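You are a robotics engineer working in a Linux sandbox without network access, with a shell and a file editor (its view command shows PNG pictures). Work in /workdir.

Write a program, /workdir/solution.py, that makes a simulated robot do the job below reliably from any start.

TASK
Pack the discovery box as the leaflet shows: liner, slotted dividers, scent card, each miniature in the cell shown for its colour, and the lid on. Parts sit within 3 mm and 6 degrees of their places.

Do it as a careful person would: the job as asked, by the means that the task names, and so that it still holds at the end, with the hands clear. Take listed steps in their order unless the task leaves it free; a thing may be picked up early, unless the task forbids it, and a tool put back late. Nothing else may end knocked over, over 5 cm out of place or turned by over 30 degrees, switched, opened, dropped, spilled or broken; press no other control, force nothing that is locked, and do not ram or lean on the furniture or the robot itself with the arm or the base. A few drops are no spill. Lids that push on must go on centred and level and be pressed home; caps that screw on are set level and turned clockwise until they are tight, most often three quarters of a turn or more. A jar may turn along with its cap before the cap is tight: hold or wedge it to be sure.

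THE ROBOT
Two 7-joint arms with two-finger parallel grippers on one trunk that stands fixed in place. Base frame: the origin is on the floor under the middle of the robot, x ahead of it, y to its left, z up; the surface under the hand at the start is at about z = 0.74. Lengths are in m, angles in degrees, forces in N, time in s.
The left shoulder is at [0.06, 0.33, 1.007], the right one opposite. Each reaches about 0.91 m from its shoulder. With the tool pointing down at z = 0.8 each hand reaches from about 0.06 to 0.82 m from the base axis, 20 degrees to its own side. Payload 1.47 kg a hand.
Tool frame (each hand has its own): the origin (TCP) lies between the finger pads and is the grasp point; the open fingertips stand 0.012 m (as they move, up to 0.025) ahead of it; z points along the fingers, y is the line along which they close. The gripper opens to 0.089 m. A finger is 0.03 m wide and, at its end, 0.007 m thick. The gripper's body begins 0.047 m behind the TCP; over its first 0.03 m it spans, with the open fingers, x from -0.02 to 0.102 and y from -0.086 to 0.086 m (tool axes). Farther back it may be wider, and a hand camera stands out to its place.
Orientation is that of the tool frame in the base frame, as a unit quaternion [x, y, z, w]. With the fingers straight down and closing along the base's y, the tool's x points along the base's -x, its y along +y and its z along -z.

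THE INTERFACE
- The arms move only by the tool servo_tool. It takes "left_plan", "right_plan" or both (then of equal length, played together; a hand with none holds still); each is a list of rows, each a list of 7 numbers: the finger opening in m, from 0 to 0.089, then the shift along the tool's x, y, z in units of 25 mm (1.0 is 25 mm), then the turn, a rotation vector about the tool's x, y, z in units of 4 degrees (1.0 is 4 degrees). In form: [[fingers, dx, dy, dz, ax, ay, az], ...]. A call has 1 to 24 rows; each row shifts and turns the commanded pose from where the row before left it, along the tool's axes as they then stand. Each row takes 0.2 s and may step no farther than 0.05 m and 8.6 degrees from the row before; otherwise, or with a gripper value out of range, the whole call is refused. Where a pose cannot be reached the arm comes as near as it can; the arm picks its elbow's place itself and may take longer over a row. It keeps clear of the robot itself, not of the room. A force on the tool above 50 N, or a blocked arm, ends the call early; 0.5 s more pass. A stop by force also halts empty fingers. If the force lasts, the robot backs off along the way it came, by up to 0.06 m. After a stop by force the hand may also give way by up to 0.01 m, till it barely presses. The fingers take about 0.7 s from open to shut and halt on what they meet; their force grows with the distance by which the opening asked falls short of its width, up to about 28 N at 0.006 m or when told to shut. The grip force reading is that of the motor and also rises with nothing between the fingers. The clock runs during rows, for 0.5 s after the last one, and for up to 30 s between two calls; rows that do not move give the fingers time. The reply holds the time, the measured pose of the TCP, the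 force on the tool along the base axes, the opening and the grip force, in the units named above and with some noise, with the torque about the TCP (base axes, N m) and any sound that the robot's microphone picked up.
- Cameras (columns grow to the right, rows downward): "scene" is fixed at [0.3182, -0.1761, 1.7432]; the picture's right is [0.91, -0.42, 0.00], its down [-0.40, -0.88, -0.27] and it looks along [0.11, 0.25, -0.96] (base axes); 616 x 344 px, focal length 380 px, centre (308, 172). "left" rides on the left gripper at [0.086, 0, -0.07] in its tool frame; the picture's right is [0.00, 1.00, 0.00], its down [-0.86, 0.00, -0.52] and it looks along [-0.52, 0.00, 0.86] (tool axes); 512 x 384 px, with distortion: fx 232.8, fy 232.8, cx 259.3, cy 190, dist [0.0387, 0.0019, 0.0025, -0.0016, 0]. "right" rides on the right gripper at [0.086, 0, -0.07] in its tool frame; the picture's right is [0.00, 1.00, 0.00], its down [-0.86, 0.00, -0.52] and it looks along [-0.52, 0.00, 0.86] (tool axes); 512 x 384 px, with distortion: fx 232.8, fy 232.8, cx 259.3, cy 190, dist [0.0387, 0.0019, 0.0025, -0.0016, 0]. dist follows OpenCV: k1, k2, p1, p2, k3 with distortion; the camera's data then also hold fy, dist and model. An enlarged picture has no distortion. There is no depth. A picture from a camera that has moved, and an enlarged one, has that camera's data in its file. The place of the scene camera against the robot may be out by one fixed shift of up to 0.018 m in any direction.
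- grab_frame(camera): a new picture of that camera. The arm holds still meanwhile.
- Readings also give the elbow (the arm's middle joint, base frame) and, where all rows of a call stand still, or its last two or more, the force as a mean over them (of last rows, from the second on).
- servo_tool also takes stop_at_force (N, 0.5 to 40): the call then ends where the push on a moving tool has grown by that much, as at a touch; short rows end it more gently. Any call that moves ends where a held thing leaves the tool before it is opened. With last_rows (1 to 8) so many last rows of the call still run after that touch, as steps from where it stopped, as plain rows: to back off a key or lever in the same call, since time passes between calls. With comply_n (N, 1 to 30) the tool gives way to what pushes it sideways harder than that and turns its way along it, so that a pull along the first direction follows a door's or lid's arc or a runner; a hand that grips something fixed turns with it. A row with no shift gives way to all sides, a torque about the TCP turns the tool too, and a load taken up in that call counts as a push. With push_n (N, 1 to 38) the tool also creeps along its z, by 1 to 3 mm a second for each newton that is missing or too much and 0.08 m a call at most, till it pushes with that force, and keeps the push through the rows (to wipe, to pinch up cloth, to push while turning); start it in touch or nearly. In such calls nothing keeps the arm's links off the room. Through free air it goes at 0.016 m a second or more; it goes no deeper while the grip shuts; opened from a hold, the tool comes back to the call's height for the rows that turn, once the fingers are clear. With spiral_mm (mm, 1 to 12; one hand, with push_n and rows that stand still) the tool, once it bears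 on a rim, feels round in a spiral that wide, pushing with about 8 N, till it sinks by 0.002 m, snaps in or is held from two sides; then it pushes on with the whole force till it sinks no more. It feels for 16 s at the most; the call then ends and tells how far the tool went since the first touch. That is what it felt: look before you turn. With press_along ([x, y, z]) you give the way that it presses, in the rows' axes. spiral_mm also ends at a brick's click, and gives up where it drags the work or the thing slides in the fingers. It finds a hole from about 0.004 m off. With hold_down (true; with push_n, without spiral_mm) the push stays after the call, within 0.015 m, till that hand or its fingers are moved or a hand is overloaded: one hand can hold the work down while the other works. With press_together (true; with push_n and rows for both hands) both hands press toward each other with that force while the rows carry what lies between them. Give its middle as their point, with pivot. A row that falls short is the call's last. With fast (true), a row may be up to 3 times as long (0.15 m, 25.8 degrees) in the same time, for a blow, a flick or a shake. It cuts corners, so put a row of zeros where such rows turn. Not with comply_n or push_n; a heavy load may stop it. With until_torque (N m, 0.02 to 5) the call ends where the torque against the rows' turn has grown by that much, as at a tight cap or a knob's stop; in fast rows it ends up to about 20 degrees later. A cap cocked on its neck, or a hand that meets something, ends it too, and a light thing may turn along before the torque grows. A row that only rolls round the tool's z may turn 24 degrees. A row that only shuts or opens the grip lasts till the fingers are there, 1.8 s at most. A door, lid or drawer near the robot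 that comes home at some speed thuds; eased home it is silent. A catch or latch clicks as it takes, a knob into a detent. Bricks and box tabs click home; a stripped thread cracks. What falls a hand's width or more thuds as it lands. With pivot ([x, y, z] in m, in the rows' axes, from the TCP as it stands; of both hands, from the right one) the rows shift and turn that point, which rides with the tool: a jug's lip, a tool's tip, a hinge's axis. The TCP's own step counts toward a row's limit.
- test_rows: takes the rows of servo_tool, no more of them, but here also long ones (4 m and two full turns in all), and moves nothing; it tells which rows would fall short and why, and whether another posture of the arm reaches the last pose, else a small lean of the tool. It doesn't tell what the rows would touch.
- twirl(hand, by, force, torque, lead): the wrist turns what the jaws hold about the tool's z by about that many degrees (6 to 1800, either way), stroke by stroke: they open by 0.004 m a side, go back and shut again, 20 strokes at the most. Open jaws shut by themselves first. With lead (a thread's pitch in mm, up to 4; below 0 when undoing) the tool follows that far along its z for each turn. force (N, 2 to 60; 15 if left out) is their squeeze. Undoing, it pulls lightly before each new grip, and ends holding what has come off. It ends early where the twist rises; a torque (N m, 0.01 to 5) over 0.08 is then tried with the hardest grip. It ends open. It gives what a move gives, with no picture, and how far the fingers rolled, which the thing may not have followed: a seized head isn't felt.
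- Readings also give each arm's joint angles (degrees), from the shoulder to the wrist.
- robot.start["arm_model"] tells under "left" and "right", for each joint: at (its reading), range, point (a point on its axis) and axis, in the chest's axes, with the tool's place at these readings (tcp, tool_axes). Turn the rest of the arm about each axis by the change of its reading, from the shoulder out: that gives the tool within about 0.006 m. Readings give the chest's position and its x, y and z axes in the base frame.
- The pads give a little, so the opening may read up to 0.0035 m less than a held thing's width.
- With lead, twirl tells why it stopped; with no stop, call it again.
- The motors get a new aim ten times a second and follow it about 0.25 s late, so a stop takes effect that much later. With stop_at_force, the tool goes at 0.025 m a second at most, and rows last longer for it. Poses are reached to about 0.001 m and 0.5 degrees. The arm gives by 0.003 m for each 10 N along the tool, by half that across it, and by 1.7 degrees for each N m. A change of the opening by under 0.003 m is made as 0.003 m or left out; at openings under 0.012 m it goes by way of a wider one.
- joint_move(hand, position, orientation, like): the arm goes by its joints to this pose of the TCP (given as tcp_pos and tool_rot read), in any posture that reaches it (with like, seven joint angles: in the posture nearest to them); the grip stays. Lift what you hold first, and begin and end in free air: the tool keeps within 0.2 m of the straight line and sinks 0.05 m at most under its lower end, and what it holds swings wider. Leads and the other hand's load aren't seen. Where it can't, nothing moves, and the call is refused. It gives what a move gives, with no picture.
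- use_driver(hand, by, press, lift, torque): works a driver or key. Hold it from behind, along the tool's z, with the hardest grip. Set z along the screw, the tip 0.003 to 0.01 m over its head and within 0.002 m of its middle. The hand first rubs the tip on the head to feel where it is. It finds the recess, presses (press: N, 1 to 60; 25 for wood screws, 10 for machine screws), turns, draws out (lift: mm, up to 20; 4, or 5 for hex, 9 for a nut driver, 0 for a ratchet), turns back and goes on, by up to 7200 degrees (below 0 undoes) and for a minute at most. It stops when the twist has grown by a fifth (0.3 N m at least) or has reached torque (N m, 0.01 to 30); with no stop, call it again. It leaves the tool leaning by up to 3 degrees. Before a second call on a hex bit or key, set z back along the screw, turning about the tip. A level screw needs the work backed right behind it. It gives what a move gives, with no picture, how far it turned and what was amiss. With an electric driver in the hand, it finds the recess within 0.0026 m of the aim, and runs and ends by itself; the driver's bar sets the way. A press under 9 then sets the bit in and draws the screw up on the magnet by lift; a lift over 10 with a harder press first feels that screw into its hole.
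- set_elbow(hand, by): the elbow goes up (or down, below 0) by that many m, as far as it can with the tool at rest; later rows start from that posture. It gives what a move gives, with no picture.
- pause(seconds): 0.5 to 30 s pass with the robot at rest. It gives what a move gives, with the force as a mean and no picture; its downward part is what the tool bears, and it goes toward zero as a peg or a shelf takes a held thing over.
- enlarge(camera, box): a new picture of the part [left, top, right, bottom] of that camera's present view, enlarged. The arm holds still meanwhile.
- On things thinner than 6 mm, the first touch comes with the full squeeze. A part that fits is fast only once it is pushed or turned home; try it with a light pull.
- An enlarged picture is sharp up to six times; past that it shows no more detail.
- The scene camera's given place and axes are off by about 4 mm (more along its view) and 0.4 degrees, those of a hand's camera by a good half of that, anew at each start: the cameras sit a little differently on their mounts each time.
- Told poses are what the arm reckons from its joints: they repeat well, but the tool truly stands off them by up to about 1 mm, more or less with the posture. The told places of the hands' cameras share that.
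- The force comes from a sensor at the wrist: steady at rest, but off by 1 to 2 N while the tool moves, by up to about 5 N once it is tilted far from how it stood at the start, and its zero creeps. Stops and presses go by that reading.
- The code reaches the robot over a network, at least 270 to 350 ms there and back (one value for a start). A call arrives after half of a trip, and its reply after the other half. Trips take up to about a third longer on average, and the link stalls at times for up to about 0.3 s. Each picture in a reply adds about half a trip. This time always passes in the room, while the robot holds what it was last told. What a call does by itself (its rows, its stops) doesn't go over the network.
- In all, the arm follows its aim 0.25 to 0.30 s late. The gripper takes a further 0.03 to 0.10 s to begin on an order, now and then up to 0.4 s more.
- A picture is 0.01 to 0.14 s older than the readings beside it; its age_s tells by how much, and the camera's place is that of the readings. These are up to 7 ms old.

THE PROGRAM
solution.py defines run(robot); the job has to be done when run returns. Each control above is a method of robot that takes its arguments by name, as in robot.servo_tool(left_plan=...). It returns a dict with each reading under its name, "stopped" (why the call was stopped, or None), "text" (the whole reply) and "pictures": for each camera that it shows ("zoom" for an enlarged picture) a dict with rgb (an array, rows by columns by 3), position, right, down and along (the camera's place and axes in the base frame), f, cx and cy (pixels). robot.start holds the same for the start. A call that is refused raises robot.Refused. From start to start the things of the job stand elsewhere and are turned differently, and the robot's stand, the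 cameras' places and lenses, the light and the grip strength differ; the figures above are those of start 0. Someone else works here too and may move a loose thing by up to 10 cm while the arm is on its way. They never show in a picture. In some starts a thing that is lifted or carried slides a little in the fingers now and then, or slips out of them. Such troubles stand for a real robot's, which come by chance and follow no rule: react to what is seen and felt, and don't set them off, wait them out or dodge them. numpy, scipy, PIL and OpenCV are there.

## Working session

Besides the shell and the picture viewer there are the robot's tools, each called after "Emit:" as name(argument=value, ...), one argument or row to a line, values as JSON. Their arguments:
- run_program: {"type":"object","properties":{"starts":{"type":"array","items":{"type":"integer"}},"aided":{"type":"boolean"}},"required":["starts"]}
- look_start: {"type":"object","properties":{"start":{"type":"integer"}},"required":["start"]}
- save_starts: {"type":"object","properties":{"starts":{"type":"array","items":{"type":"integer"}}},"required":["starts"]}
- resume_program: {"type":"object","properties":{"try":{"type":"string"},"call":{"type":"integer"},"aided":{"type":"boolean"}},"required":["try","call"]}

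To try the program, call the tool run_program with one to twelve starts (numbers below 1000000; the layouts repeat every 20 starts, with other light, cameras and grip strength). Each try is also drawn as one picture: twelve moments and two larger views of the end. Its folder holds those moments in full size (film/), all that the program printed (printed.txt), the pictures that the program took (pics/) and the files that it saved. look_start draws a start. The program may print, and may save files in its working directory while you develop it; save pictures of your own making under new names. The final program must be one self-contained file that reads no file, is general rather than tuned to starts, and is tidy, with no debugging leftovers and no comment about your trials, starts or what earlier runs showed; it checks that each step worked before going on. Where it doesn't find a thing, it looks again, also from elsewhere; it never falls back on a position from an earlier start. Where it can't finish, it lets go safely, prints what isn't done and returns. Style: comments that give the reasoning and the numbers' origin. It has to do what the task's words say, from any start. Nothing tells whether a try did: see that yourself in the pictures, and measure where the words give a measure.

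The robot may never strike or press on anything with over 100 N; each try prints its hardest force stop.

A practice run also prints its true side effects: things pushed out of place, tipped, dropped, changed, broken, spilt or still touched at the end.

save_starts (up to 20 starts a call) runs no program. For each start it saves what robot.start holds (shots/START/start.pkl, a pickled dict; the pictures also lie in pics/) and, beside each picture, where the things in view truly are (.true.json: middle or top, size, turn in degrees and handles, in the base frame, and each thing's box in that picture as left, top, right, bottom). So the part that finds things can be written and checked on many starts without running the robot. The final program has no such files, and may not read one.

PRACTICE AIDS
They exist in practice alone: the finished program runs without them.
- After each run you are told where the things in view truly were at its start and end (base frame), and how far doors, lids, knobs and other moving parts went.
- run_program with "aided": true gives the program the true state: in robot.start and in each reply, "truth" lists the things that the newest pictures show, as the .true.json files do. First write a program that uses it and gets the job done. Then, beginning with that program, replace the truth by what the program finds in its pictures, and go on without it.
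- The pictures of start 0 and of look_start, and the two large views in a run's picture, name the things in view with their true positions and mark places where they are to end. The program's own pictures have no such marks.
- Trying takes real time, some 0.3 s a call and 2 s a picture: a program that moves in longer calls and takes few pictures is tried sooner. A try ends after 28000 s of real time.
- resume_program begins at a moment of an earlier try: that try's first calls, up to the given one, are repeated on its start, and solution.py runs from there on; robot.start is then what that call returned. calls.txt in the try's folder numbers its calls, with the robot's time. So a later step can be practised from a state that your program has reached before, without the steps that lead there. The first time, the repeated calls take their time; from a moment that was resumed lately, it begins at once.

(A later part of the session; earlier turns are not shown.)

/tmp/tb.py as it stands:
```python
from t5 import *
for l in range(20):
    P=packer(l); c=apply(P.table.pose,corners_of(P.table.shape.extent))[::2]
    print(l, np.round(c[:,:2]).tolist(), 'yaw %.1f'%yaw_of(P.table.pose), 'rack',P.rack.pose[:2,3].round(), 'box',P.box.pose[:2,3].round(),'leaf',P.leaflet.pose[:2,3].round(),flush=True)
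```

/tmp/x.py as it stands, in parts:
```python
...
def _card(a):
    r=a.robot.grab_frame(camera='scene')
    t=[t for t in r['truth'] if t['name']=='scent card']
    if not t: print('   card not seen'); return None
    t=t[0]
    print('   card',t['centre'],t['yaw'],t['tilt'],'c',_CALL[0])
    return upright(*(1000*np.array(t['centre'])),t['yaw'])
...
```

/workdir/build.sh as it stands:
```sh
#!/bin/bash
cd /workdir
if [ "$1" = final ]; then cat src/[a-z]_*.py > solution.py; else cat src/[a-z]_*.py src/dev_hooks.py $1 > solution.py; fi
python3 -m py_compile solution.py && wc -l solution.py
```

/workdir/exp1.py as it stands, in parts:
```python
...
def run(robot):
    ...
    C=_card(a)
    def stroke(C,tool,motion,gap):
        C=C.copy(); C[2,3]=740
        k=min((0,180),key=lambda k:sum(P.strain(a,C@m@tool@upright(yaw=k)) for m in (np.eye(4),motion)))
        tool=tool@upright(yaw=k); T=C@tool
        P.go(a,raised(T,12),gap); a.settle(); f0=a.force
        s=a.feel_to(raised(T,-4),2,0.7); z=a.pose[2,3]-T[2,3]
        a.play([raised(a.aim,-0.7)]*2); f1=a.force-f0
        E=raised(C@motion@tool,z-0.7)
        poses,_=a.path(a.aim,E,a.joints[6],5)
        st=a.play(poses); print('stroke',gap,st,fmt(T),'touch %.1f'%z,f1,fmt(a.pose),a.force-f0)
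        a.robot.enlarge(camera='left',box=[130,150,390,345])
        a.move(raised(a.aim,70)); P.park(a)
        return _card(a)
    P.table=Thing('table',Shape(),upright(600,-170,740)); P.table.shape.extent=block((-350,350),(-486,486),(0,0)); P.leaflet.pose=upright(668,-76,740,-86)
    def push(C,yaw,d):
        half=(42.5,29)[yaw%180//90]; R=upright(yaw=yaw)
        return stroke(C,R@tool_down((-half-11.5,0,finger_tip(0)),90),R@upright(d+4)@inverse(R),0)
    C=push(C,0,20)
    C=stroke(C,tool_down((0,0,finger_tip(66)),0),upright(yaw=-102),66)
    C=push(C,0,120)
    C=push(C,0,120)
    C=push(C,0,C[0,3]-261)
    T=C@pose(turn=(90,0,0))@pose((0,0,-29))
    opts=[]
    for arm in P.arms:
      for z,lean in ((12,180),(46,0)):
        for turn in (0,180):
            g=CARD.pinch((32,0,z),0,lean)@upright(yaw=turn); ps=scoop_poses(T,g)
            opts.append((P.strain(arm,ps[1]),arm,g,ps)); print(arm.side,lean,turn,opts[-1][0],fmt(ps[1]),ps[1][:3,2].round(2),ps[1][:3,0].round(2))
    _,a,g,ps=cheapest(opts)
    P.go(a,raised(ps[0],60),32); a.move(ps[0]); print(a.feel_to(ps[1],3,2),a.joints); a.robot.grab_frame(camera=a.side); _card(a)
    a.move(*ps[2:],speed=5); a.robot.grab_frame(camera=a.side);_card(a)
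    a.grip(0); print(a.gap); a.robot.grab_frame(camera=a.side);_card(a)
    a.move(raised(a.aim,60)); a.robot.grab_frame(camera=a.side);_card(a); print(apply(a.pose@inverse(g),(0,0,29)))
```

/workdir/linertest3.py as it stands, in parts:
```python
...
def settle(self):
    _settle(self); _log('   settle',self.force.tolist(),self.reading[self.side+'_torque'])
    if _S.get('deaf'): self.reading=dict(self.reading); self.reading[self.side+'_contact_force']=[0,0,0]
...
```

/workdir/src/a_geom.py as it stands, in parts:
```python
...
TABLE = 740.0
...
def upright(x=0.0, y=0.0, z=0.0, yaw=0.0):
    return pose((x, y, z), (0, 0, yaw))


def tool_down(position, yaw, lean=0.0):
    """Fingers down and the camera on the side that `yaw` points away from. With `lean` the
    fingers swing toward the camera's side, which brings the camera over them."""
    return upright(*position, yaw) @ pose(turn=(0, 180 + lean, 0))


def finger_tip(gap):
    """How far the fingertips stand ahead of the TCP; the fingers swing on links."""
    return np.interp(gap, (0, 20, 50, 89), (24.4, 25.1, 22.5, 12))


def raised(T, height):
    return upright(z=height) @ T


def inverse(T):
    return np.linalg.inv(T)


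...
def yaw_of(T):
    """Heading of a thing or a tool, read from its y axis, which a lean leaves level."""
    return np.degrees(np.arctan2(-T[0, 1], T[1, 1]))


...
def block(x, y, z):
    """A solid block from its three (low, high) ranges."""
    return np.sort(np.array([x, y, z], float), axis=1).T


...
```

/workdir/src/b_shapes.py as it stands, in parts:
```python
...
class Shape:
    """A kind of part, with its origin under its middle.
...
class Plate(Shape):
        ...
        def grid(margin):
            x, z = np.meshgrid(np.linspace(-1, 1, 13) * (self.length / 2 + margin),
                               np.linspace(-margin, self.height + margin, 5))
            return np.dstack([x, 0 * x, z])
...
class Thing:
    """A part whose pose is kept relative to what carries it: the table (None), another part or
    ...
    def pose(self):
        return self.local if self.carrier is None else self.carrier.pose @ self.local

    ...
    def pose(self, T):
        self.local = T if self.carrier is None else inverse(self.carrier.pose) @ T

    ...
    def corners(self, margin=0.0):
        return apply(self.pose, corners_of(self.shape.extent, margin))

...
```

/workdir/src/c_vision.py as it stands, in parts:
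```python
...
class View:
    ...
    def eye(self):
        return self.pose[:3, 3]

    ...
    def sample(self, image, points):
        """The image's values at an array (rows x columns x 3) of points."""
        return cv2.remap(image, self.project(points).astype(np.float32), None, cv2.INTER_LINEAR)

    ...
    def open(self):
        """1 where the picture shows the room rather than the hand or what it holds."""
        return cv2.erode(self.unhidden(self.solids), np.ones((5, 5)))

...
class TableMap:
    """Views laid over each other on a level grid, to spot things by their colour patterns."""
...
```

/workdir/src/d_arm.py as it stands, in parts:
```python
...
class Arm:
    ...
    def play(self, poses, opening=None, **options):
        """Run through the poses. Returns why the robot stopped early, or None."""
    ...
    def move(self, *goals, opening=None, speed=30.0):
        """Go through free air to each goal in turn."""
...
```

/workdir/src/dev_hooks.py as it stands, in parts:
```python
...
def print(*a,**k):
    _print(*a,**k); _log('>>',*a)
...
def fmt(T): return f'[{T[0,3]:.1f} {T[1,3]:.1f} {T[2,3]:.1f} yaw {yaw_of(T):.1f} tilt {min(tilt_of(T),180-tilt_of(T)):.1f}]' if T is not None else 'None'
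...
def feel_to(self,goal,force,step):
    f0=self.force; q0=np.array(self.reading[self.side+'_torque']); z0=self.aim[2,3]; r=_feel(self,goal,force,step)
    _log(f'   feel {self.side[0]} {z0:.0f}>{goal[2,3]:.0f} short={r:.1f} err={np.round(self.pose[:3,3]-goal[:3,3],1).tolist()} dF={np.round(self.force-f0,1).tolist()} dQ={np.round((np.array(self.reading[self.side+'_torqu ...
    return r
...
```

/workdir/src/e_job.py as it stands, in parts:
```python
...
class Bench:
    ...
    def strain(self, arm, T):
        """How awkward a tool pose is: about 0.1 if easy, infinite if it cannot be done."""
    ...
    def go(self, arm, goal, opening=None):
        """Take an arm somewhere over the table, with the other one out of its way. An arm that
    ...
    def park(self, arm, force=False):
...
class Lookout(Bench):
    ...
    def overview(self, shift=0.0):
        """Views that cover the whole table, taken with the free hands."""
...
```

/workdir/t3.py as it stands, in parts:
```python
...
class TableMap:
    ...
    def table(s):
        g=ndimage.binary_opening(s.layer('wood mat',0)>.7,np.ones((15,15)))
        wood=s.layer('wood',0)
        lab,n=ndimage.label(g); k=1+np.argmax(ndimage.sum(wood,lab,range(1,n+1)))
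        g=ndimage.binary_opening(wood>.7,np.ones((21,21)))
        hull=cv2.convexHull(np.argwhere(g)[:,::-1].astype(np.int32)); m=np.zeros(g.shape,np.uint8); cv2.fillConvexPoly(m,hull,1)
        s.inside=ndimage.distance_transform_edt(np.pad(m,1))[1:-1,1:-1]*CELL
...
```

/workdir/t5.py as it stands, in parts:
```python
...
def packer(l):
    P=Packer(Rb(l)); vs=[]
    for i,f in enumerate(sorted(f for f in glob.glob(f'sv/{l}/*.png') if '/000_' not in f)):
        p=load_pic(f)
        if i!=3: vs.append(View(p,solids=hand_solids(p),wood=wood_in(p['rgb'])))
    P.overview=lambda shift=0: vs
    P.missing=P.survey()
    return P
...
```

```bash
cd /workdir && ls runs/038_start715/pics | tail -20 && head -c 1500 runs/038_start715/printed.txt; cat mt.py
```

```text
251_zoom.json
251_zoom.png
254_scene.json
254_scene.png
262_zoom.json
262_zoom.png
267_scene.json
267_scene.png
274_zoom.json
274_zoom.png
277_scene.json
277_scene.png
285_zoom.json
285_zoom.png
290_scene.json
290_scene.png
295_left.json
295_left.png
296_scene.json
296_scene.png
   card [0.568, 0.131, 0.741] -90.0 90 c 9
stroke 0 None [568.0 185.0 764.4 yaw -180.0 tilt 0.0] touch 0.2 [-0.8  0.4  2.5] [567.9 161.7 764.5 yaw 179.9 tilt 0.4] [-0.7  2.2  3.3]
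   card [0.568, 0.112, 0.741] -90.0 90 c 18
stroke 66 None [568.0 112.0 758.2 yaw -90.0 tilt 0.0] touch 1.9 [-0.7  0.2  2.2] [568.1 111.5 760.6 yaw 167.8 tilt 0.2] [-0.3 -0.2  4.6]
   card [0.573, 0.112, 0.741] -125.0 90 c 28
stroke 0 None [604.0 156.2 764.4 yaw -35.0 tilt 0.0] touch 0.2 [-0.3 -0.1  2.3] [535.4 56.6 766.4 yaw -34.5 tilt 0.7] [2.9 4.8 6. ]
   card [0.548, 0.099, 0.741] -108.0 90 c 40
stroke 0 None [564.7 150.4 764.4 yaw 162.0 tilt 0.0] touch 0.1 [-0.5  0.3  2.4] [528.1 35.9 766.6 yaw 162.2 tilt 0.5] [0.6 8.4 9.1]
   card [0.54, 0.096, 0.741] -99.0 90 c 50
stroke 0 None [548.4 149.3 764.4 yaw 171.0 tilt 0.0] touch -0.1 [-0.4  0.2  2.4] [505.9 -127.3 766.5 yaw 171.1 tilt 0.5] [0.3 7.3 7.8]
   card [0.534, 0.092, 0.741] -90.0 90 c 62
left 180 0 inf [561.7 60.0 758.9 yaw 90.0 tilt 42.0] [-0.67  0.   -0.74] [-0. -1.  0.]
left 180 180 inf [561.7 60.0 758.9 yaw -90.0 tilt 42.0] [-0.67  0.   -0.74] [-0.  1.  0.]
left 0 0 0.8015708694702366 [506.3 60.0 758.9 yaw -90.0 tilt 42.0] [ 0.67  0.   -0.74] [-0.  1. -0.]
left 0 180 0.08884077888580913 [506.3 60.0 758.9 yaw 90.0 tilt 42.0] [ 0.67  0.   -0.74] [ 0. -1.  0.]
right 180 0 inf [561.7 60.0 758.9 yaw 90.0 tilt 42.0] [-0.67  0.   -0.74] [-0. -1.  0.]
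right 180 180 inf [561.7 60.0 758.9 yaw -90.0 tilt 42.0] [-0.67  0.   -0.74] [-0.  1.  0.]
rigimport sys,cv2,numpy as np
# mt.py out ncols [rot] files...
out=sys.argv[1]; n=int(sys.argv[2]); fs=sys.argv[3:]; rot=False; sc=1
if fs[0]=='rot': rot=True; fs=fs[1:]
if fs[0].startswith('x'): sc=float(fs[0][1:]); fs=fs[1:]
ims=[cv2.imread(f) for f in fs]
if rot: ims=[i[::-1,::-1].copy() for i in ims]
if sc!=1: ims=[cv2.resize(i,None,fx=sc,fy=sc,interpolation=cv2.INTER_AREA if sc<1 else cv2.INTER_CUBIC) for i in ims]
for i,f in zip(ims,fs): cv2.putText(i,f.split('/')[-1][:-4],(3,12),0,0.45,(0,255,255),1)
h=max(i.shape[0] for i in ims); w=max(i.shape[1] for i in ims)
ims=[cv2.copyMakeBorder(i,0,h-i.shape[0],0,w-i.shape[1],0) for i in ims]
while len(ims)%n: ims.append(np.zeros_like(ims[0]))
cv2.imwrite(out,np.vstack([np.hstack(ims[i:i+n]) for i in range(0,len(ims),n)]))
```

```bash
cd /workdir && python3 mt.py v/a.png 3 $(ls runs/038_start715/pics/*_zoom.png | tail -5) runs/038_start715/pics/295_left.png
```

```text
(no output)
```

View /workdir/v/a.png

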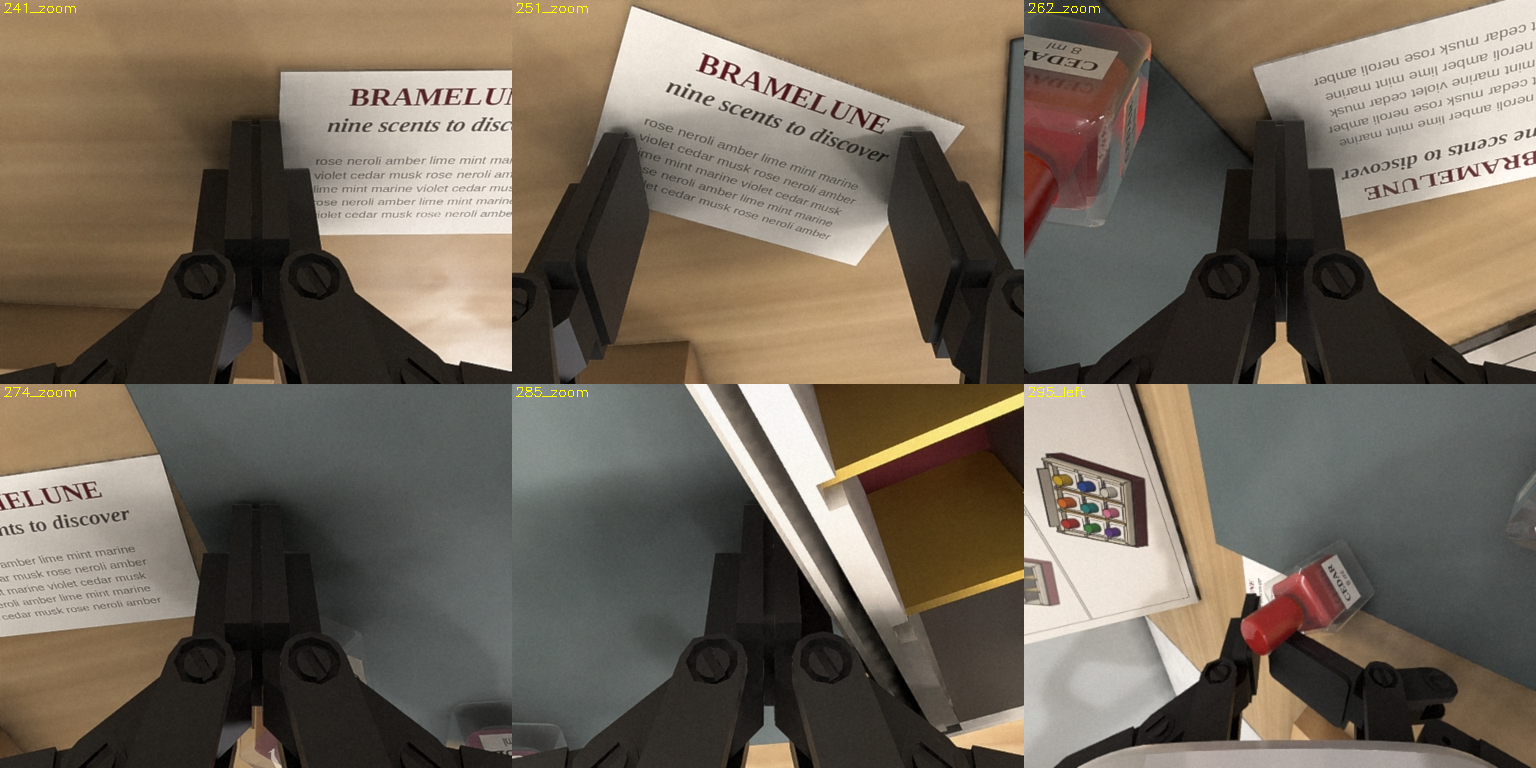

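```bash
cd /workdir && python3 - <<'E'
s=open('exp1.py').read()
a=s.index("    def stroke(C,tool,motion,gap):"); b=s.index("    T=C@pose(turn=(90,0,0))")
s=s[:a]+'''    P.table=Thing('table',Shape(),upright(600,-170,740)); P.table.shape.extent=block((-350,350),(-486,486),(0,0)); P.leaflet.pose=upright(668,-76,740,-86)
    def push(C,yaw,d,e=0):
        half=(42.5,29)[yaw%180//90]; R=upright(yaw=yaw); C=C.copy(); C[2,3]=740
        def m(s):
            k=-(e+1e-6)/27.6**2
            return R@upright(np.sin(k*s)/k,(1-np.cos(k*s))/k,0,np.degrees(k*s))@inverse(R)
        tool=R@tool_down((-half-7.5,e,finger_tip(0)),90)
        k=min((0,180),key=lambda k:sum(P.strain(a,C@m(s)@tool@upright(yaw=k)) for s in (0,d)))
        tool=tool@upright(yaw=k); T=C@R@upright(-4)@inverse(R)@tool
        P.go(a,raised(T,12),0); a.settle(); f0=a.force
        s=a.feel_to(raised(T,-4),2,0.7); z=a.pose[2,3]-T[2,3]
        a.play([raised(a.aim,-0.7)]*2); f1=a.force-f0
        st=a.play([raised(C@m(s)@tool,z-0.7) for s in np.linspace(0,d,int(d/(3 if e else 5))+2)]); print('stroke',st,'touch %.1f'%z,f1.round(1),(a.force-f0).round(1),'want',fmt(C@m(d)))
        a.robot.enlarge(camera='left',box=[130,150,390,345])
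        a.move(raised(a.aim,70)); P.park(a)
        return _card(a)
    C=push(C,0,10)
    C=push(C,270,12,22)
    C=push(C,270,12,-22)
    C=push(C,270,20,-22)
    C=push(C,90,25,22)
    print(fmt(C))
    return
'''+s[b:]
open('exp1.py','w').write(s)
E
cat exp0.py exp1.py > /tmp/x.py && ./build.sh /tmp/x.py
```

```text
2352 solution.py
```

Emit:
resume_program(
  try="036_start715",
  call=184,
  aided=true,
)

```text
start 715: the program ran to its end; ended at 672 s after 58 calls; force stops 0; side effects: none; picture: runs/039_start715/film.png
truly, at the start (base frame, m): discovery box middle [0.534, -0.142, 0.757], turned 158.0 degrees; grooved liner middle [0.692, 0.238, 0.76], turned 95.0 degrees; black divider middle [0.369, 0.231, 0.77], turned -96.0 degrees; yellow divider middle [0.429, 0.225, 0.77], turned -96.0 degrees; black divider middle [0.399, 0.228, 0.77], turned -96.0 degrees; yellow divider middle [0.459, 0.221, 0.77], turned -96.0 degrees; scent card middle [0.488, 0.218, 0.773], turned -96.0 degrees; red miniature middle [0.485, 0.035, 0.77], turned 132.0 degrees; orange miniature middle [0.567, -0.474, 0.768], turned 99.0 degrees; yellow miniature middle [0.574, -0.292, 0.768], turned 63.0 degrees; green miniature middle [0.543, -0.409, 0.768], turned 82.0 degrees; teal miniature middle [0.332, -0.06, 0.768], turned 117.0 degrees; blue miniature middle [0.356, -0.134, 0.768], turned -27.0 degrees; purple miniature middle [0.468, -0.321, 0.768], turned 76.0 degrees; pink miniature middle [0.385, 0.087, 0.768], turned 169.0 degrees; white miniature middle [0.744, -0.352, 0.768], turned 144.0 degrees
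truly, at the end (base frame, m): discovery box middle [0.535, -0.141, 0.757], turned 158.0 degrees; grooved liner middle [0.535, -0.141, 0.766], turned -21.0 degrees; black divider middle [0.54, -0.128, 0.764], turned -21.0 degrees; yellow divider middle [0.549, -0.149, 0.764], turned -111.0 degrees; black divider middle [0.528, -0.159, 0.764], turned -21.0 degrees; yellow divider middle [0.518, -0.138, 0.764], turned -111.0 degrees; scent card middle [0.556, 0.121, 0.741], turned -104.0 degrees; red miniature middle [0.485, 0.035, 0.77], turned 132.0 degrees; orange miniature middle [0.567, -0.474, 0.768], turned 99.0 degrees; yellow miniature middle [0.574, -0.292, 0.768], turned 63.0 degrees; green miniature middle [0.543, -0.409, 0.768], turned 82.0 degrees; teal miniature middle [0.332, -0.06, 0.768], turned 117.0 degrees; blue miniature middle [0.356, -0.134, 0.768], turned -27.0 degrees; purple miniature middle [0.468, -0.321, 0.768], turned 76.0 degrees; pink miniature middle [0.419, -0.019, 0.77], turned 169.0 degrees; white miniature middle [0.744, -0.352, 0.768], turned 144.0 degrees
   card [0.568, 0.131, 0.741] -90.0 90 c 9
stroke None touch 0.3 [-0.5  0.1  2. ] [-0.4  1.7  2.5] want [568.0 121.0 740.0 yaw -90.0 tilt 0.0]
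   card [0.568, 0.122, 0.741] -90.0 90 c 18
stroke None touch 0.1 [-0.3  0.2  2.4] [1.2 0.1 3.6] want [556.2 124.1 740.0 yaw -109.9 tilt 0.0]
   card [0.555, 0.125, 0.741] -103.0 90 c 28
stroke None touch 0.1 [-0.3  0.1  2.1] [ 1.  -0.5  2.1] want [543.1 125.6 740.0 yaw -83.1 tilt 0.0]
   card [0.541, 0.125, 0.741] -90.0 90 c 38
stroke None touch 0.1 [-0.5  0.3  2.3] [2.  0.  3.5] want [522.1 119.4 740.0 yaw -56.9 tilt 0.0]
   card [0.53, 0.122, 0.741] -78.0 90 c 48
stroke None touch 0.2 [-0.5  0.3  2.3] [-2.2  0.6  4.8] want [554.2 118.3 740.0 yaw -119.4 tilt 0.0]
   card [0.556, 0.121, 0.741] -104.0 90 c 58
[556.0 121.0 741.0 yaw -104.0 tilt 0.0]
```

```bash
cd /workdir && cat t5.py tb.py && ls sv | head -30 && ls v | tail -30
```

```text
from dev import *
class Rb:
    def __init__(s,l): s.start=pickle.load(open(f'shots/{l}/start.pkl','rb'))
def packer(l):
    P=Packer(Rb(l)); vs=[]
    for i,f in enumerate(sorted(f for f in glob.glob(f'sv/{l}/*.png') if '/000_' not in f)):
        p=load_pic(f)
        if i!=3: vs.append(View(p,solids=hand_solids(p),wood=wood_in(p['rgb'])))
    P.overview=lambda shift=0: vs
    P.missing=P.survey()
    return P
def one(l):
    t0=time.time(); P=packer(l); t1=time.time(); tr={t['name']:t for t in truth_of(l)[::-1]}; bad=P.missing
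    for t,n in [(P.box,'discovery box'),(P.liner,'grooved liner')]+[(m,m.name) for m in P.miniatures.values()]:
        c=1000*np.array(tr[n]['centre'])
        if t.local is None or np.linalg.norm(t.pose[:2,3]-c[:2])>9: bad.append(t.name)
        t.pose=upright(c[0],c[1],740,tr[n]['yaw'])
    seats = [upright(yaw=yaw) @ upright(0, -Liner.offset, Box.floor) for yaw in (0, 180)]
    seats.sort(key=lambda seat: min(P.strain(P.left, P.box.pose @ seat @ upright(0, 56) @ grip) for grip in CARD.grips(0)))
    def pl(t,s):
        try:
            a,g,p=P.plan(t,s); return f'{a.side[0]}{180-tilt_of(t.pose@g):.0f}:{P.effort(a,t,t.pose,g):.1f}'+('' if p is None else f'>({p[0,3]:.0f},{p[1,3]:.0f},{tilt_of(p):.0f})')
        except Trouble: return 'XX'
    out=[pl(P.liner,seats[0])]; P.liner.pose=P.box.pose@seats[0]; P.base=P.liner; h=16.5
    for t,seat in zip(P.plates,(upright(0,h),upright(0,-h),upright(h,0,0,90),upright(-h,0,0,90),upright(0,55.85))): out.append(pl(t,seat)); t.carrier=P.liner; t.local=seat
    out.append('|')
    for c,cell in zip(SCENTS,CELLS): out.append(pl(P.miniatures[c],upright(*cell)))
    out+=['|',pl(P.lid,upright(0,2.9,26.3)),'| lying']
    t2=time.time(); rng=np.random.default_rng(l)
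    for c in SCENTS[:2]:
        m=P.miniatures[c]; m.pose=upright(*m.pose[:3,3],rng.uniform(0,360))@m.shape.lying; out.append(pl(m,upright()))
    return ' '.join([str(l),str(bad),*out,f'{t1-t0:.0f}s {t2-t1:.0f}s {time.time()-t2:.0f}s'])
if __name__=='__main__':
    import multiprocessing as mp
    for r in mp.Pool(os.cpu_count()).imap(one,range(20)): print(r,flush=True)
from t5 import *
out=[]
for l in range(20):
    P=packer(l); chart=TableMap(P.overview(),*WORKPLACE)
    mat=ndimage.binary_opening((chart.layer('mat',0)>0.7)&P.on_table(chart.points),np.ones((9,9)))
    lab,n=ndimage.label(mat); sz=np.bincount(lab.ravel())[1:]
    r=cv2.minAreaRect(chart.points[mat][:,:2].astype(np.float32))
    r2=cv2.minAreaRect(chart.points[lab==sz.argmax()+1][:,:2].astype(np.float32))
    print(l,sorted(sz)[::-1][:4],np.round([*r[0],*r[1],r[2]]),np.round([*r2[0],*r2[1],r2[2]]),flush=True)
    im=np.dstack([chart.layer('mat',0),chart.layer('wood',0)*.6,mat])*255; im=im.astype(np.uint8)
    for t in P.things:
        if t.known and t.carrier is None:
            c=(t.corners()[[0,2,6,4],:2]-WORKPLACE[0])/2; cv2.polylines(im,[c.astype(np.int32)],True,(255,255,255),1)
    im=im.transpose(1,0,2)[::-1,::-1][80:,30:520].copy(); cv2.putText(im,str(l),(5,20),0,.7,(0,255,255),2); out.append(im)
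grid(out,5,'/tmp/a.png',0.7)
0
1
10
11
12
13
14
15
16
17
18
19
2
3
4
5
6
7
8
9
a.png
b.png
c.png
m_left0.jpg
m_left1.jpg
m_right0.jpg
m_right1.jpg
m_scene0.jpg
m_scene1.jpg
```

```bash
cd /workdir && cat > tc.py <<'E'
from t5 import *
import multiprocessing as mp
def one(l):
    P=packer(l); vs=P.overview(); chart=TableMap(vs,(100,-650),(1000,750))
    tot=0;seen=0
    for v in vs:
        pts=chart.points; slope=np.linalg.norm((pts-v.eye)[...,:2],axis=2)/(v.eye[2]-TABLE)
        w=np.interp(slope,(0.1,0.3,1,2),(0.3,1,.3,0))*v.sample(v.open,pts)
        tot=tot+w[...,None]*v.sample(v.image,pts); seen=seen+w
    im=(tot/np.maximum(seen,1e-3)[...,None]).clip(0,255).astype(np.uint8)[...,::-1].copy()
    for t in P.things+[P.table]:
        if t.known and t.carrier is None:
            c=(t.corners()[[0,2,6,4],:2]-(100,-650))/2; cv2.polylines(im,[c.astype(np.int32)],True,(0,255,0),1)
    im=im.transpose(1,0,2)[::-1,::-1][60:,30:500].copy(); cv2.putText(im,str(l),(5,20),0,.7,(0,255,255),2)
    c=P.table.corners()
    return im,(l,c[:,0].min().round(),c[:,1].max().round(),P.rack.pose[:2,3].round(),round(yaw_of(P.rack.pose)))
r=mp.Pool(os.cpu_count()).map(one,range(20))
for x in r: print(x[1])
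grid([x[0] for x in r],5,'v/a.png',0.8)
E
./build.sh >/dev/null; python3 tc.py
```

```text
(0, np.float64(304.0), np.float64(418.0), array([424., 296.]), -104)
(1, np.float64(202.0), np.float64(414.0), array([314., 270.]), -68)
(2, np.float64(350.0), np.float64(420.0), array([446., 298.]), -92)
(3, np.float64(352.0), np.float64(312.0), array([458., 152.]), -108)
(4, np.float64(304.0), np.float64(365.0), array([458., 246.]), -76)
(5, np.float64(301.0), np.float64(419.0), array([426., 304.]), -100)
(6, np.float64(354.0), np.float64(470.0), array([456., 338.]), -80)
(7, np.float64(300.0), np.float64(466.0), array([388., 282.]), -92)
(8, np.float64(302.0), np.float64(320.0), array([398., 204.]), -92)
(9, np.float64(350.0), np.float64(418.0), array([448., 236.]), -88)
(10, np.float64(350.0), np.float64(266.0), array([468., 126.]), -76)
(11, np.float64(198.0), np.float64(267.0), array([312., 134.]), -68)
(12, np.float64(300.0), np.float64(414.0), array([432., 294.]), -112)
(13, np.float64(249.0), np.float64(367.0), array([376., 270.]), -100)
(14, np.float64(298.0), np.float64(362.0), array([444., 250.]), -116)
(15, np.float64(252.0), np.float64(316.0), array([430., 226.]), -96)
(16, np.float64(352.0), np.float64(316.0), array([500., 196.]), -84)
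(17, np.float64(302.0), np.float64(412.0), array([438., 326.]), -88)
(18, np.float64(245.0), np.float64(322.0), array([404., 198.]), -80)
(19, np.float64(248.0), np.float64(469.0), array([398., 314.]), -80)
```

View /workdir/v/a.png

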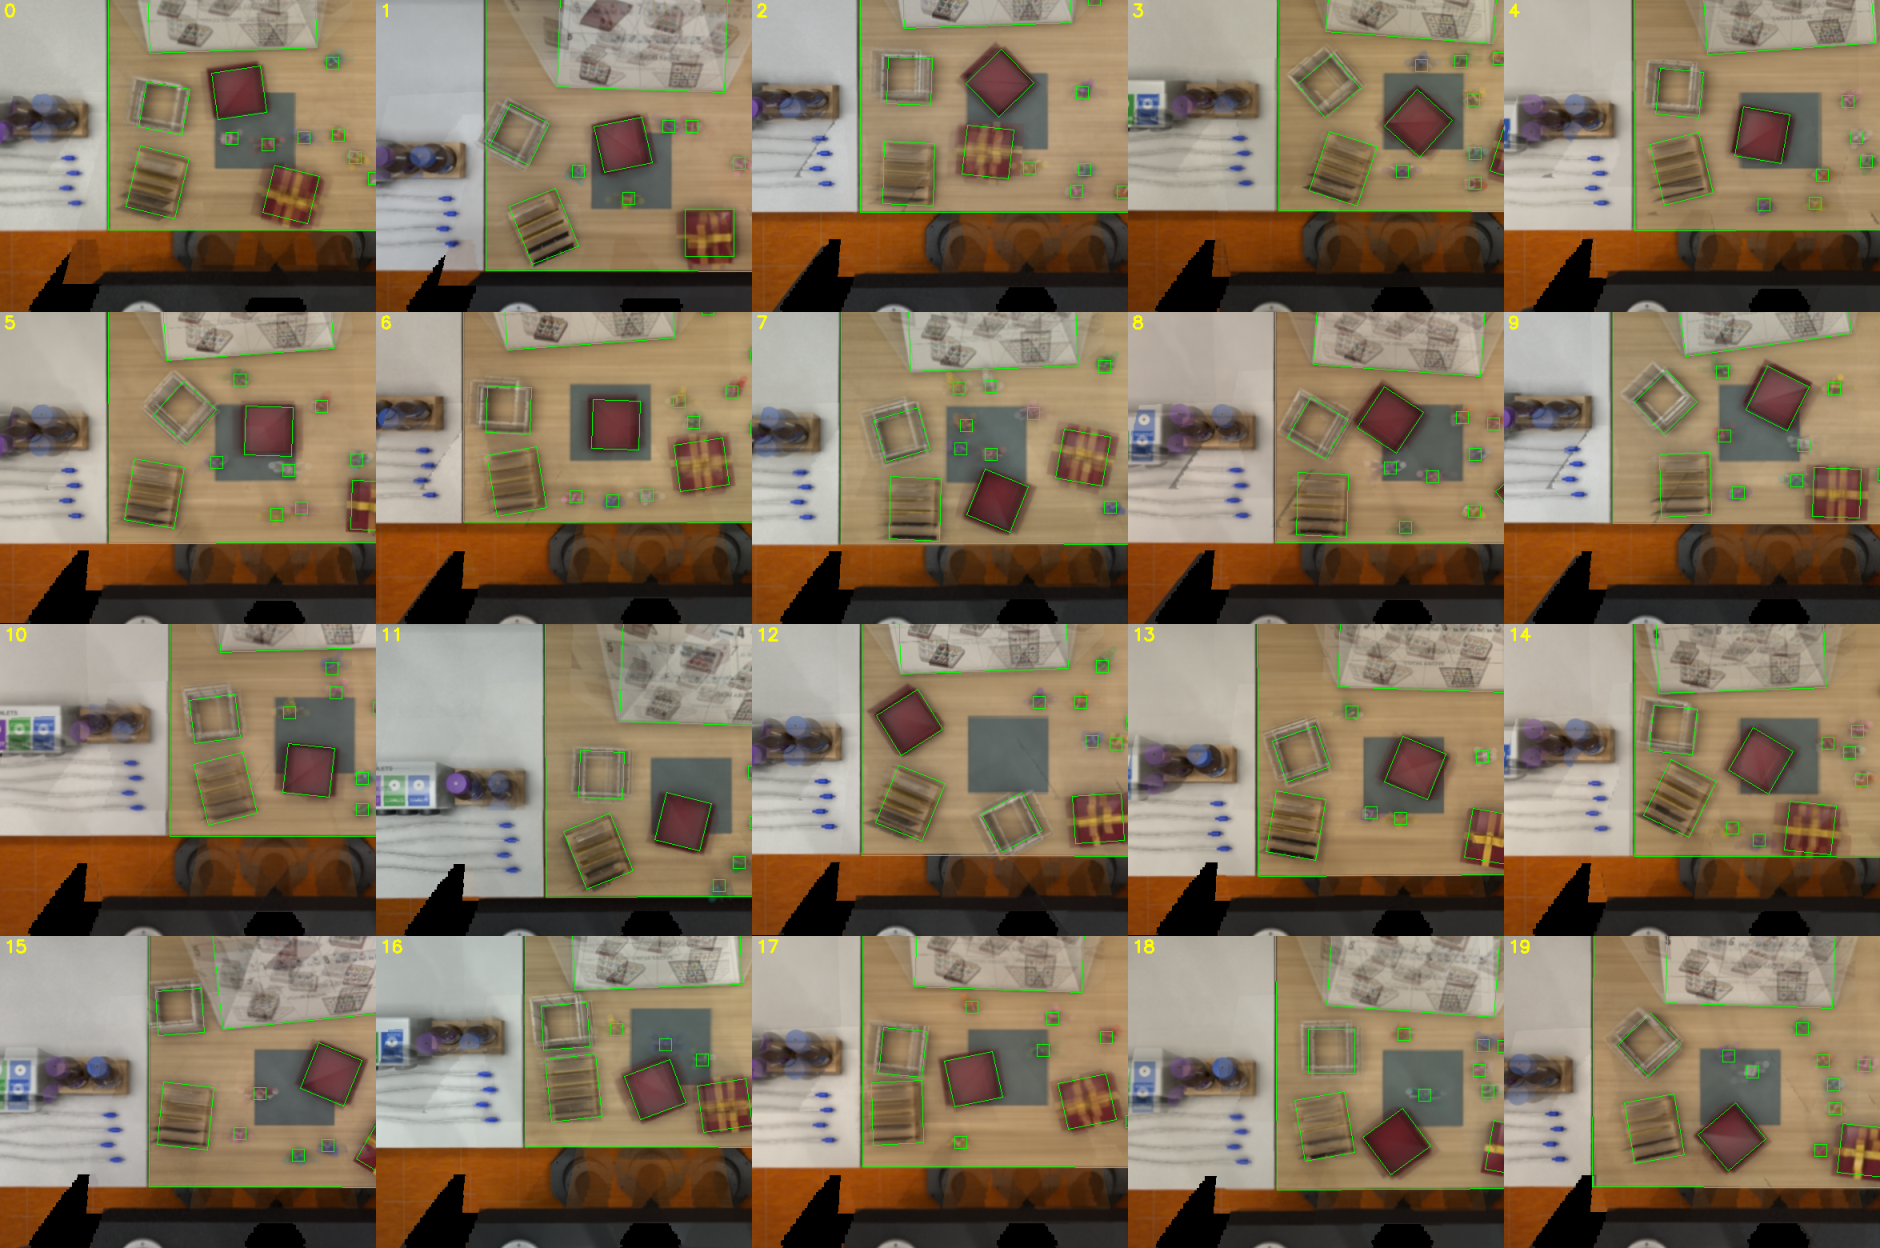

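```bash
cd /workdir && python3 - <<'E'
s=open('exp1.py').read()
a=s.index("    C=push(C,0,10)"); b=s.index("    T=C@pose(turn=(90,0,0))")
s=s[:a]+'''    C=push(C,0,26)
    C=push(C,270,150)
    C=push(C,270,C[0,3]-261)
'''+s[b:]
s=s.replace("27.6**2","45**2")
open('exp1.py','w').write(s)
E
cat exp0.py exp1.py > /tmp/x.py && ./build.sh /tmp/x.py
```

```text
2348 solution.py
```

Emit:
resume_program(
  try="036_start715",
  call=184,
  aided=true,
)

```text
start 715: the program ran to its end; ended at 660 s after 55 calls; force stops 0; side effects: none; picture: runs/040_start715/film.png
truly, at the start (base frame, m): discovery box middle [0.534, -0.142, 0.757], turned 158.0 degrees; grooved liner middle [0.692, 0.238, 0.76], turned 95.0 degrees; black divider middle [0.369, 0.231, 0.77], turned -96.0 degrees; yellow divider middle [0.429, 0.225, 0.77], turned -96.0 degrees; black divider middle [0.399, 0.228, 0.77], turned -96.0 degrees; yellow divider middle [0.459, 0.221, 0.77], turned -96.0 degrees; scent card middle [0.488, 0.218, 0.773], turned -96.0 degrees; red miniature middle [0.485, 0.035, 0.77], turned 132.0 degrees; orange miniature middle [0.567, -0.474, 0.768], turned 99.0 degrees; yellow miniature middle [0.574, -0.292, 0.768], turned 63.0 degrees; green miniature middle [0.543, -0.409, 0.768], turned 82.0 degrees; teal miniature middle [0.332, -0.06, 0.768], turned 117.0 degrees; blue miniature middle [0.356, -0.134, 0.768], turned -27.0 degrees; purple miniature middle [0.468, -0.321, 0.768], turned 76.0 degrees; pink miniature middle [0.385, 0.087, 0.768], turned 169.0 degrees; white miniature middle [0.744, -0.352, 0.768], turned 144.0 degrees
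truly, at the end (base frame, m): discovery box middle [0.535, -0.141, 0.757], turned 158.0 degrees; grooved liner middle [0.535, -0.141, 0.766], turned -21.0 degrees; black divider middle [0.54, -0.128, 0.764], turned -21.0 degrees; yellow divider middle [0.549, -0.149, 0.764], turned -111.0 degrees; black divider middle [0.528, -0.159, 0.764], turned -21.0 degrees; yellow divider middle [0.518, -0.138, 0.764], turned -111.0 degrees; scent card middle [0.256, 0.107, 0.741], turned -93.0 degrees; red miniature middle [0.485, 0.035, 0.77], turned 132.0 degrees; orange miniature middle [0.567, -0.474, 0.768], turned 99.0 degrees; yellow miniature middle [0.574, -0.292, 0.768], turned 63.0 degrees; green miniature middle [0.543, -0.409, 0.768], turned 82.0 degrees; teal miniature middle [0.332, -0.06, 0.768], turned 117.0 degrees; blue miniature middle [0.356, -0.134, 0.768], turned -27.0 degrees; purple miniature middle [0.468, -0.321, 0.768], turned 76.0 degrees; pink miniature middle [0.419, -0.019, 0.77], turned 169.0 degrees; white miniature middle [0.744, -0.352, 0.768], turned 144.0 degrees
   card [0.568, 0.131, 0.741] -90.0 90 c 9
stroke None touch 0.2 [-0.7  0.   2.3] [-0.3  1.6  3.1] want [568.0 105.0 740.0 yaw -90.0 tilt 0.0]
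   card [0.569, 0.105, 0.741] -90.0 90 c 18
stroke None touch 0.1 [-0.4  0.3  2.5] [2.  0.7 3.4] want [419.0 105.0 740.0 yaw -90.0 tilt 0.0]
   card [0.418, 0.105, 0.741] -91.0 90 c 29
stroke None touch 0.2 [-0.4  0.7  2.3] [3.1 1.  5. ] want [261.0 107.7 740.0 yaw -91.0 tilt 0.0]
   card [0.261, 0.106, 0.741] -91.0 90 c 40
left 180 0 0.4302114874057886 [288.1 73.5 758.9 yaw 89.0 tilt 42.0] [-0.67  0.01 -0.74] [-0.02 -1.    0.  ]
left 180 180 1.6648152961058758 [288.1 73.5 758.9 yaw -91.0 tilt 42.0] [-0.67  0.01 -0.74] [0.02 1.   0.  ]
left 0 0 inf [232.8 74.5 758.9 yaw -91.0 tilt 42.0] [ 0.67 -0.01 -0.74] [ 0.02  1.   -0.  ]
left 0 180 inf [232.8 74.5 758.9 yaw 89.0 tilt 42.0] [ 0.67 -0.01 -0.74] [-0.02 -1.    0.  ]
right 180 0 inf [288.1 73.5 758.9 yaw 89.0 tilt 42.0] [-0.67  0.01 -0.74] [-0.02 -1.    0.  ]
right 180 180 0.6660010732317885 [288.1 73.5 758.9 yaw -91.0 tilt 42.0] [-0.67  0.01 -0.74] [0.02 1.   0.  ]
right 0 0 inf [232.8 74.5 758.9 yaw -91.0 tilt 42.0] [ 0.67 -0.01 -0.74] [ 0.02  1.   -0.  ]
right 0 180 inf [232.8 74.5 758.9 yaw 89.0 tilt 42.0] [ 0.67 -0.01 -0.74] [-0.02 -1.    0.  ]
18.88013094584312 [39.0, 25.3, -5.5, 121.6, 24.3, 72.3, -73.5]
   card [0.261, 0.106, 0.741] -91.0 90 c 46
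   card [0.256, 0.107, 0.741] -93.0 90 c 49
0.0
   card [0.256, 0.107, 0.741] -93.0 90 c 52
   card [0.256, 0.107, 0.741] -93.0 90 c 55
[245.23365936 107.14445329 827.58673618]
```

```bash
cd /workdir && grep -l "scent card slipped" runs/*/log.txt 2>/dev/null | while read f; do echo "== $f"; grep -A14 "scent card slipped" $f | grep -E "slipped|loose|plan|Not done" | head -4 | cut -c1-210; done | head -120; cat drop3.py
```

```text
== runs/023_start310/log.txt
>> Trouble: the scent card slipped out of the fingers.
   loose040 Plate m=0.99 n=164 [469.4 84.0 763.9 yaw -56.3 tilt 89.6] d=[0.0, -0.0, 0.0, 0.0, 0.0, -0.0] merit 1.11 mid [495.  97. 764.] slots 0.00
   loose041 Plate m=0.89 n=141 [469.4 84.3 762.8 yaw 128.6 tilt 88.8] d=[0.0, -0.0, 0.0, 0.0, 0.0, -0.0] merit 1.02 mid [495.  97. 763.] slots 0.00
   plan right span 20.0 tool [493.4 -347.1 808.5 yaw 156.0 tilt 0.5] effort 0.0 place None 0s
== runs/023_start313/log.txt
>> Trouble: the scent card slipped out of the fingers.
   loose050 Plate m=1.00 n=152 [524.0 86.3 743.1 yaw 156.0 tilt 57.1] d=[-0.0, 0.0, -0.0, 0.0, 0.0, -0.0] merit 1.09 mid [514.  64. 759.] slots 0.00
   loose051 Plate m=1.00 n=153 [524.0 86.2 743.2 yaw -24.2 tilt 57.4] d=[0.0, 0.0, -0.0, -0.0, 0.0, 0.0] merit 1.08 mid [514.  64. 759.] slots 0.00
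   plan left span 1 tool [480.0 39.3 782.0 yaw 155.8 tilt 57.4] effort 21.0 place None 0s
== runs/023_start314/log.txt
>> Trouble: the scent card slipped out of the fingers.
   loose052 Plate m=0.89 n=137 [499.0 125.1 743.1 yaw -120.6 tilt 16.1] d=[0.0, 0.0, 0.0, 0.0, 0.0, -0.0] merit 0.73 mid [506. 122. 771.] slots 0.00
   loose053 Plate m=0.89 n=158 [498.6 125.0 742.5 yaw -120.7 tilt 16.7] d=[0.0, 0.0, 0.0, -0.0, -0.0, -0.0] merit 0.78 mid [506. 122. 770.] slots 0.00
   plan left span 1 tool [541.0 160.9 804.0 yaw -120.7 tilt 49.6] effort 0.2 place None 0s
== runs/023_start319/log.txt
>> Trouble: the scent card slipped out of the fingers.
   loose135 Plate m=0.94 n=164 [426.6 183.2 743.5 yaw 128.0 tilt 22.9] d=[-0.0, 0.0, 0.0, -0.0, 0.0, 0.0] merit 0.93 mid [418. 176. 770.] slots 0.00
   plan left span 1 tool [392.1 181.6 810.3 yaw 128.0 tilt 22.9] effort 10.4 place None 0s
   loose136 Plate m=0.99 n=164 [426.6 183.0 743.6 yaw -51.9 tilt 22.7] d=[0.0, 0.0, -0.0, 0.0, 0.0, -0.0] merit 0.95 mid [418. 176. 770.] slots 0.00
== runs/025_start418/log.txt
>> Trouble: the scent card slipped out of the fingers.
   loose042 Plate m=1.00 n=135 [400.6 178.6 763.6 yaw -159.0 tilt 89.9] d=[-0.0, 0.0, 0.0, -0.0, 0.0, 0.0] merit 1.11 mid [429. 185. 764.] slots 0.00
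   loose043 Plate m=1.00 n=145 [457.0 190.4 764.1 yaw 84.8 tilt 89.5] d=[0.0, 0.0, 0.0, -0.0, -0.0, 0.0] merit 1.12 mid [429. 184. 764.] slots 0.00
>> Not done: the scent card is out of reach. Not packed: scent card, red miniature, orange miniature, yellow miniature, green miniature, teal miniature, blue miniature, purple miniature, pink miniature, white m
== runs/031_start715/log.txt
>> Trouble: the scent card slipped out of the fingers.
   loose033 Plate m=0.85 n=164 [582.6 36.5 744.3 yaw 89.2 tilt 88.1] d=[-0.0, 0.0, -0.0, -0.0, -0.0, 0.0] merit 1.00 mid [606.  20. 743.] slots 0.00
   loose034 Plate m=1.00 n=164 [629.9 2.5 742.3 yaw 88.8 tilt 88.5] d=[0.0, -0.0, -0.0, 0.0, 0.0, 0.0] merit 1.13 mid [606.  19. 743.] slots 0.00
>> Not done: the scent card is out of reach. Not packed: scent card, red miniature, orange miniature, yellow miniature, green miniature, teal miniature, blue miniature, purple miniature, pink miniature, white m


# ======================= practice: drop things on purpose
def _drop(self,arm,seat,rng,frac=None):
    th=arm.load
    cost,turned=self.best_seat(arm,th.shape,inverse(th.local),seat)
    foot=self.base.pose@turned; goal=raised(foot,TABLE+72-foot[2,3])@inverse(th.local)
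    for o in self.arms:
        if o is not arm: self.park(o)
    poses=[]; start=arm.aim; roll=arm.joints[6]
    for g in [raised(T,max(CARRY-T[2,3],0)) for T in (arm.aim,goal)]+[goal@pose(th.shape.peek)]:
        more,roll=arm.path(start,g,roll,30); poses+=more; start=g
    k=int(rng.integers(1,len(poses))); k0=k; n=len(poses)
    w=arm.gap; arm.load=None
    try:
        if k>20: arm.play(poses[:k-20]); poses=poses[k-20:]; k=20
        rows=[]; before=arm.aim
        for i,T in enumerate(poses[:k+3]):
            st=inverse(before)@T; rows.append([float(v) for v in (0 if i<k else (w+14)/1000,*st[:3,3]/25,*turn_of(st)/4)]); before=T
        arm.reading=arm.robot.servo_tool(**{arm.side+'_plan':rows}); arm.aim=arm.pose; arm.grip(w+14); arm.move(raised(arm.aim,20)); arm.grip(0)
    finally: arm.load=th
    _log(f'DROP {th.name} at {fmt(arm.pose)} k={k0}/{n}')
    arm.check_load()

_D={'done':set()}
def _state(self,name,thing,seat):
    pickle.dump(dict(name=thing.name,seat=seat,call=_CALL[0],last=thing.pose,base=self.base.name,table=(self.table.pose,self.table.shape.extent),bare=self.bare,mounts=[a.mount_error for a in self.arms],things={t.name:(t.pose,getattr(t.carrier,'name',None)) for t in self.things if t.known},start=self.left.robot.start),open(name,'wb'))
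_insert=Packer.insert
def insert(self,arm,seat):
    th=arm.load; rng=_D.setdefault('rng',np.random.default_rng(int(abs(self.box.pose[0,3])*1000)))
    if th.name not in _D['done']:
        _D['done'].add(th.name)
        if rng.random()<ODDS.get(type(th.shape).__name__ if th.shape is not CARD else 'Card',0):
            try: _drop(self,arm,seat,rng)
            finally: _state(self,f'state{_CALL[0]}.pkl',th,seat)
    return _insert(self,arm,seat)
Packer.insert=insert
_pack=Packer.pack
def pack(self,thing,seat):
    if isinstance(thing.shape,Miniature) and 'Miniature' not in ODDS: return
    if thing.shape is CARD:
        try: return _pack(self,thing,seat)
        except Lost as e: print('card given up',e); return
    return _pack(self,thing,seat)
Packer.pack=pack
_cc=Packer.check_cells
Packer.check_cells=lambda self,c:_cc(self,c) if 'Miniature' in ODDS else None
_ef=Packer.examine_fallen
def examine_fallen(self,thing,*a):
    r=_ef(self,thing,*a)
    _log('   TRUE',[(t['centre'],t['yaw'],t['tilt']) for t in _TRUTH[0] or [] if t['name'].split()[-2:]==thing.name.split()[-2:] or (thing.name in('lid','liner') and thing.name in t['name'])])
    return r
Packer.examine_fallen=examine_fallen
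ODDS=dict(Plate=0.8,Card=0.6,Liner=0.5,Lid=1)
```

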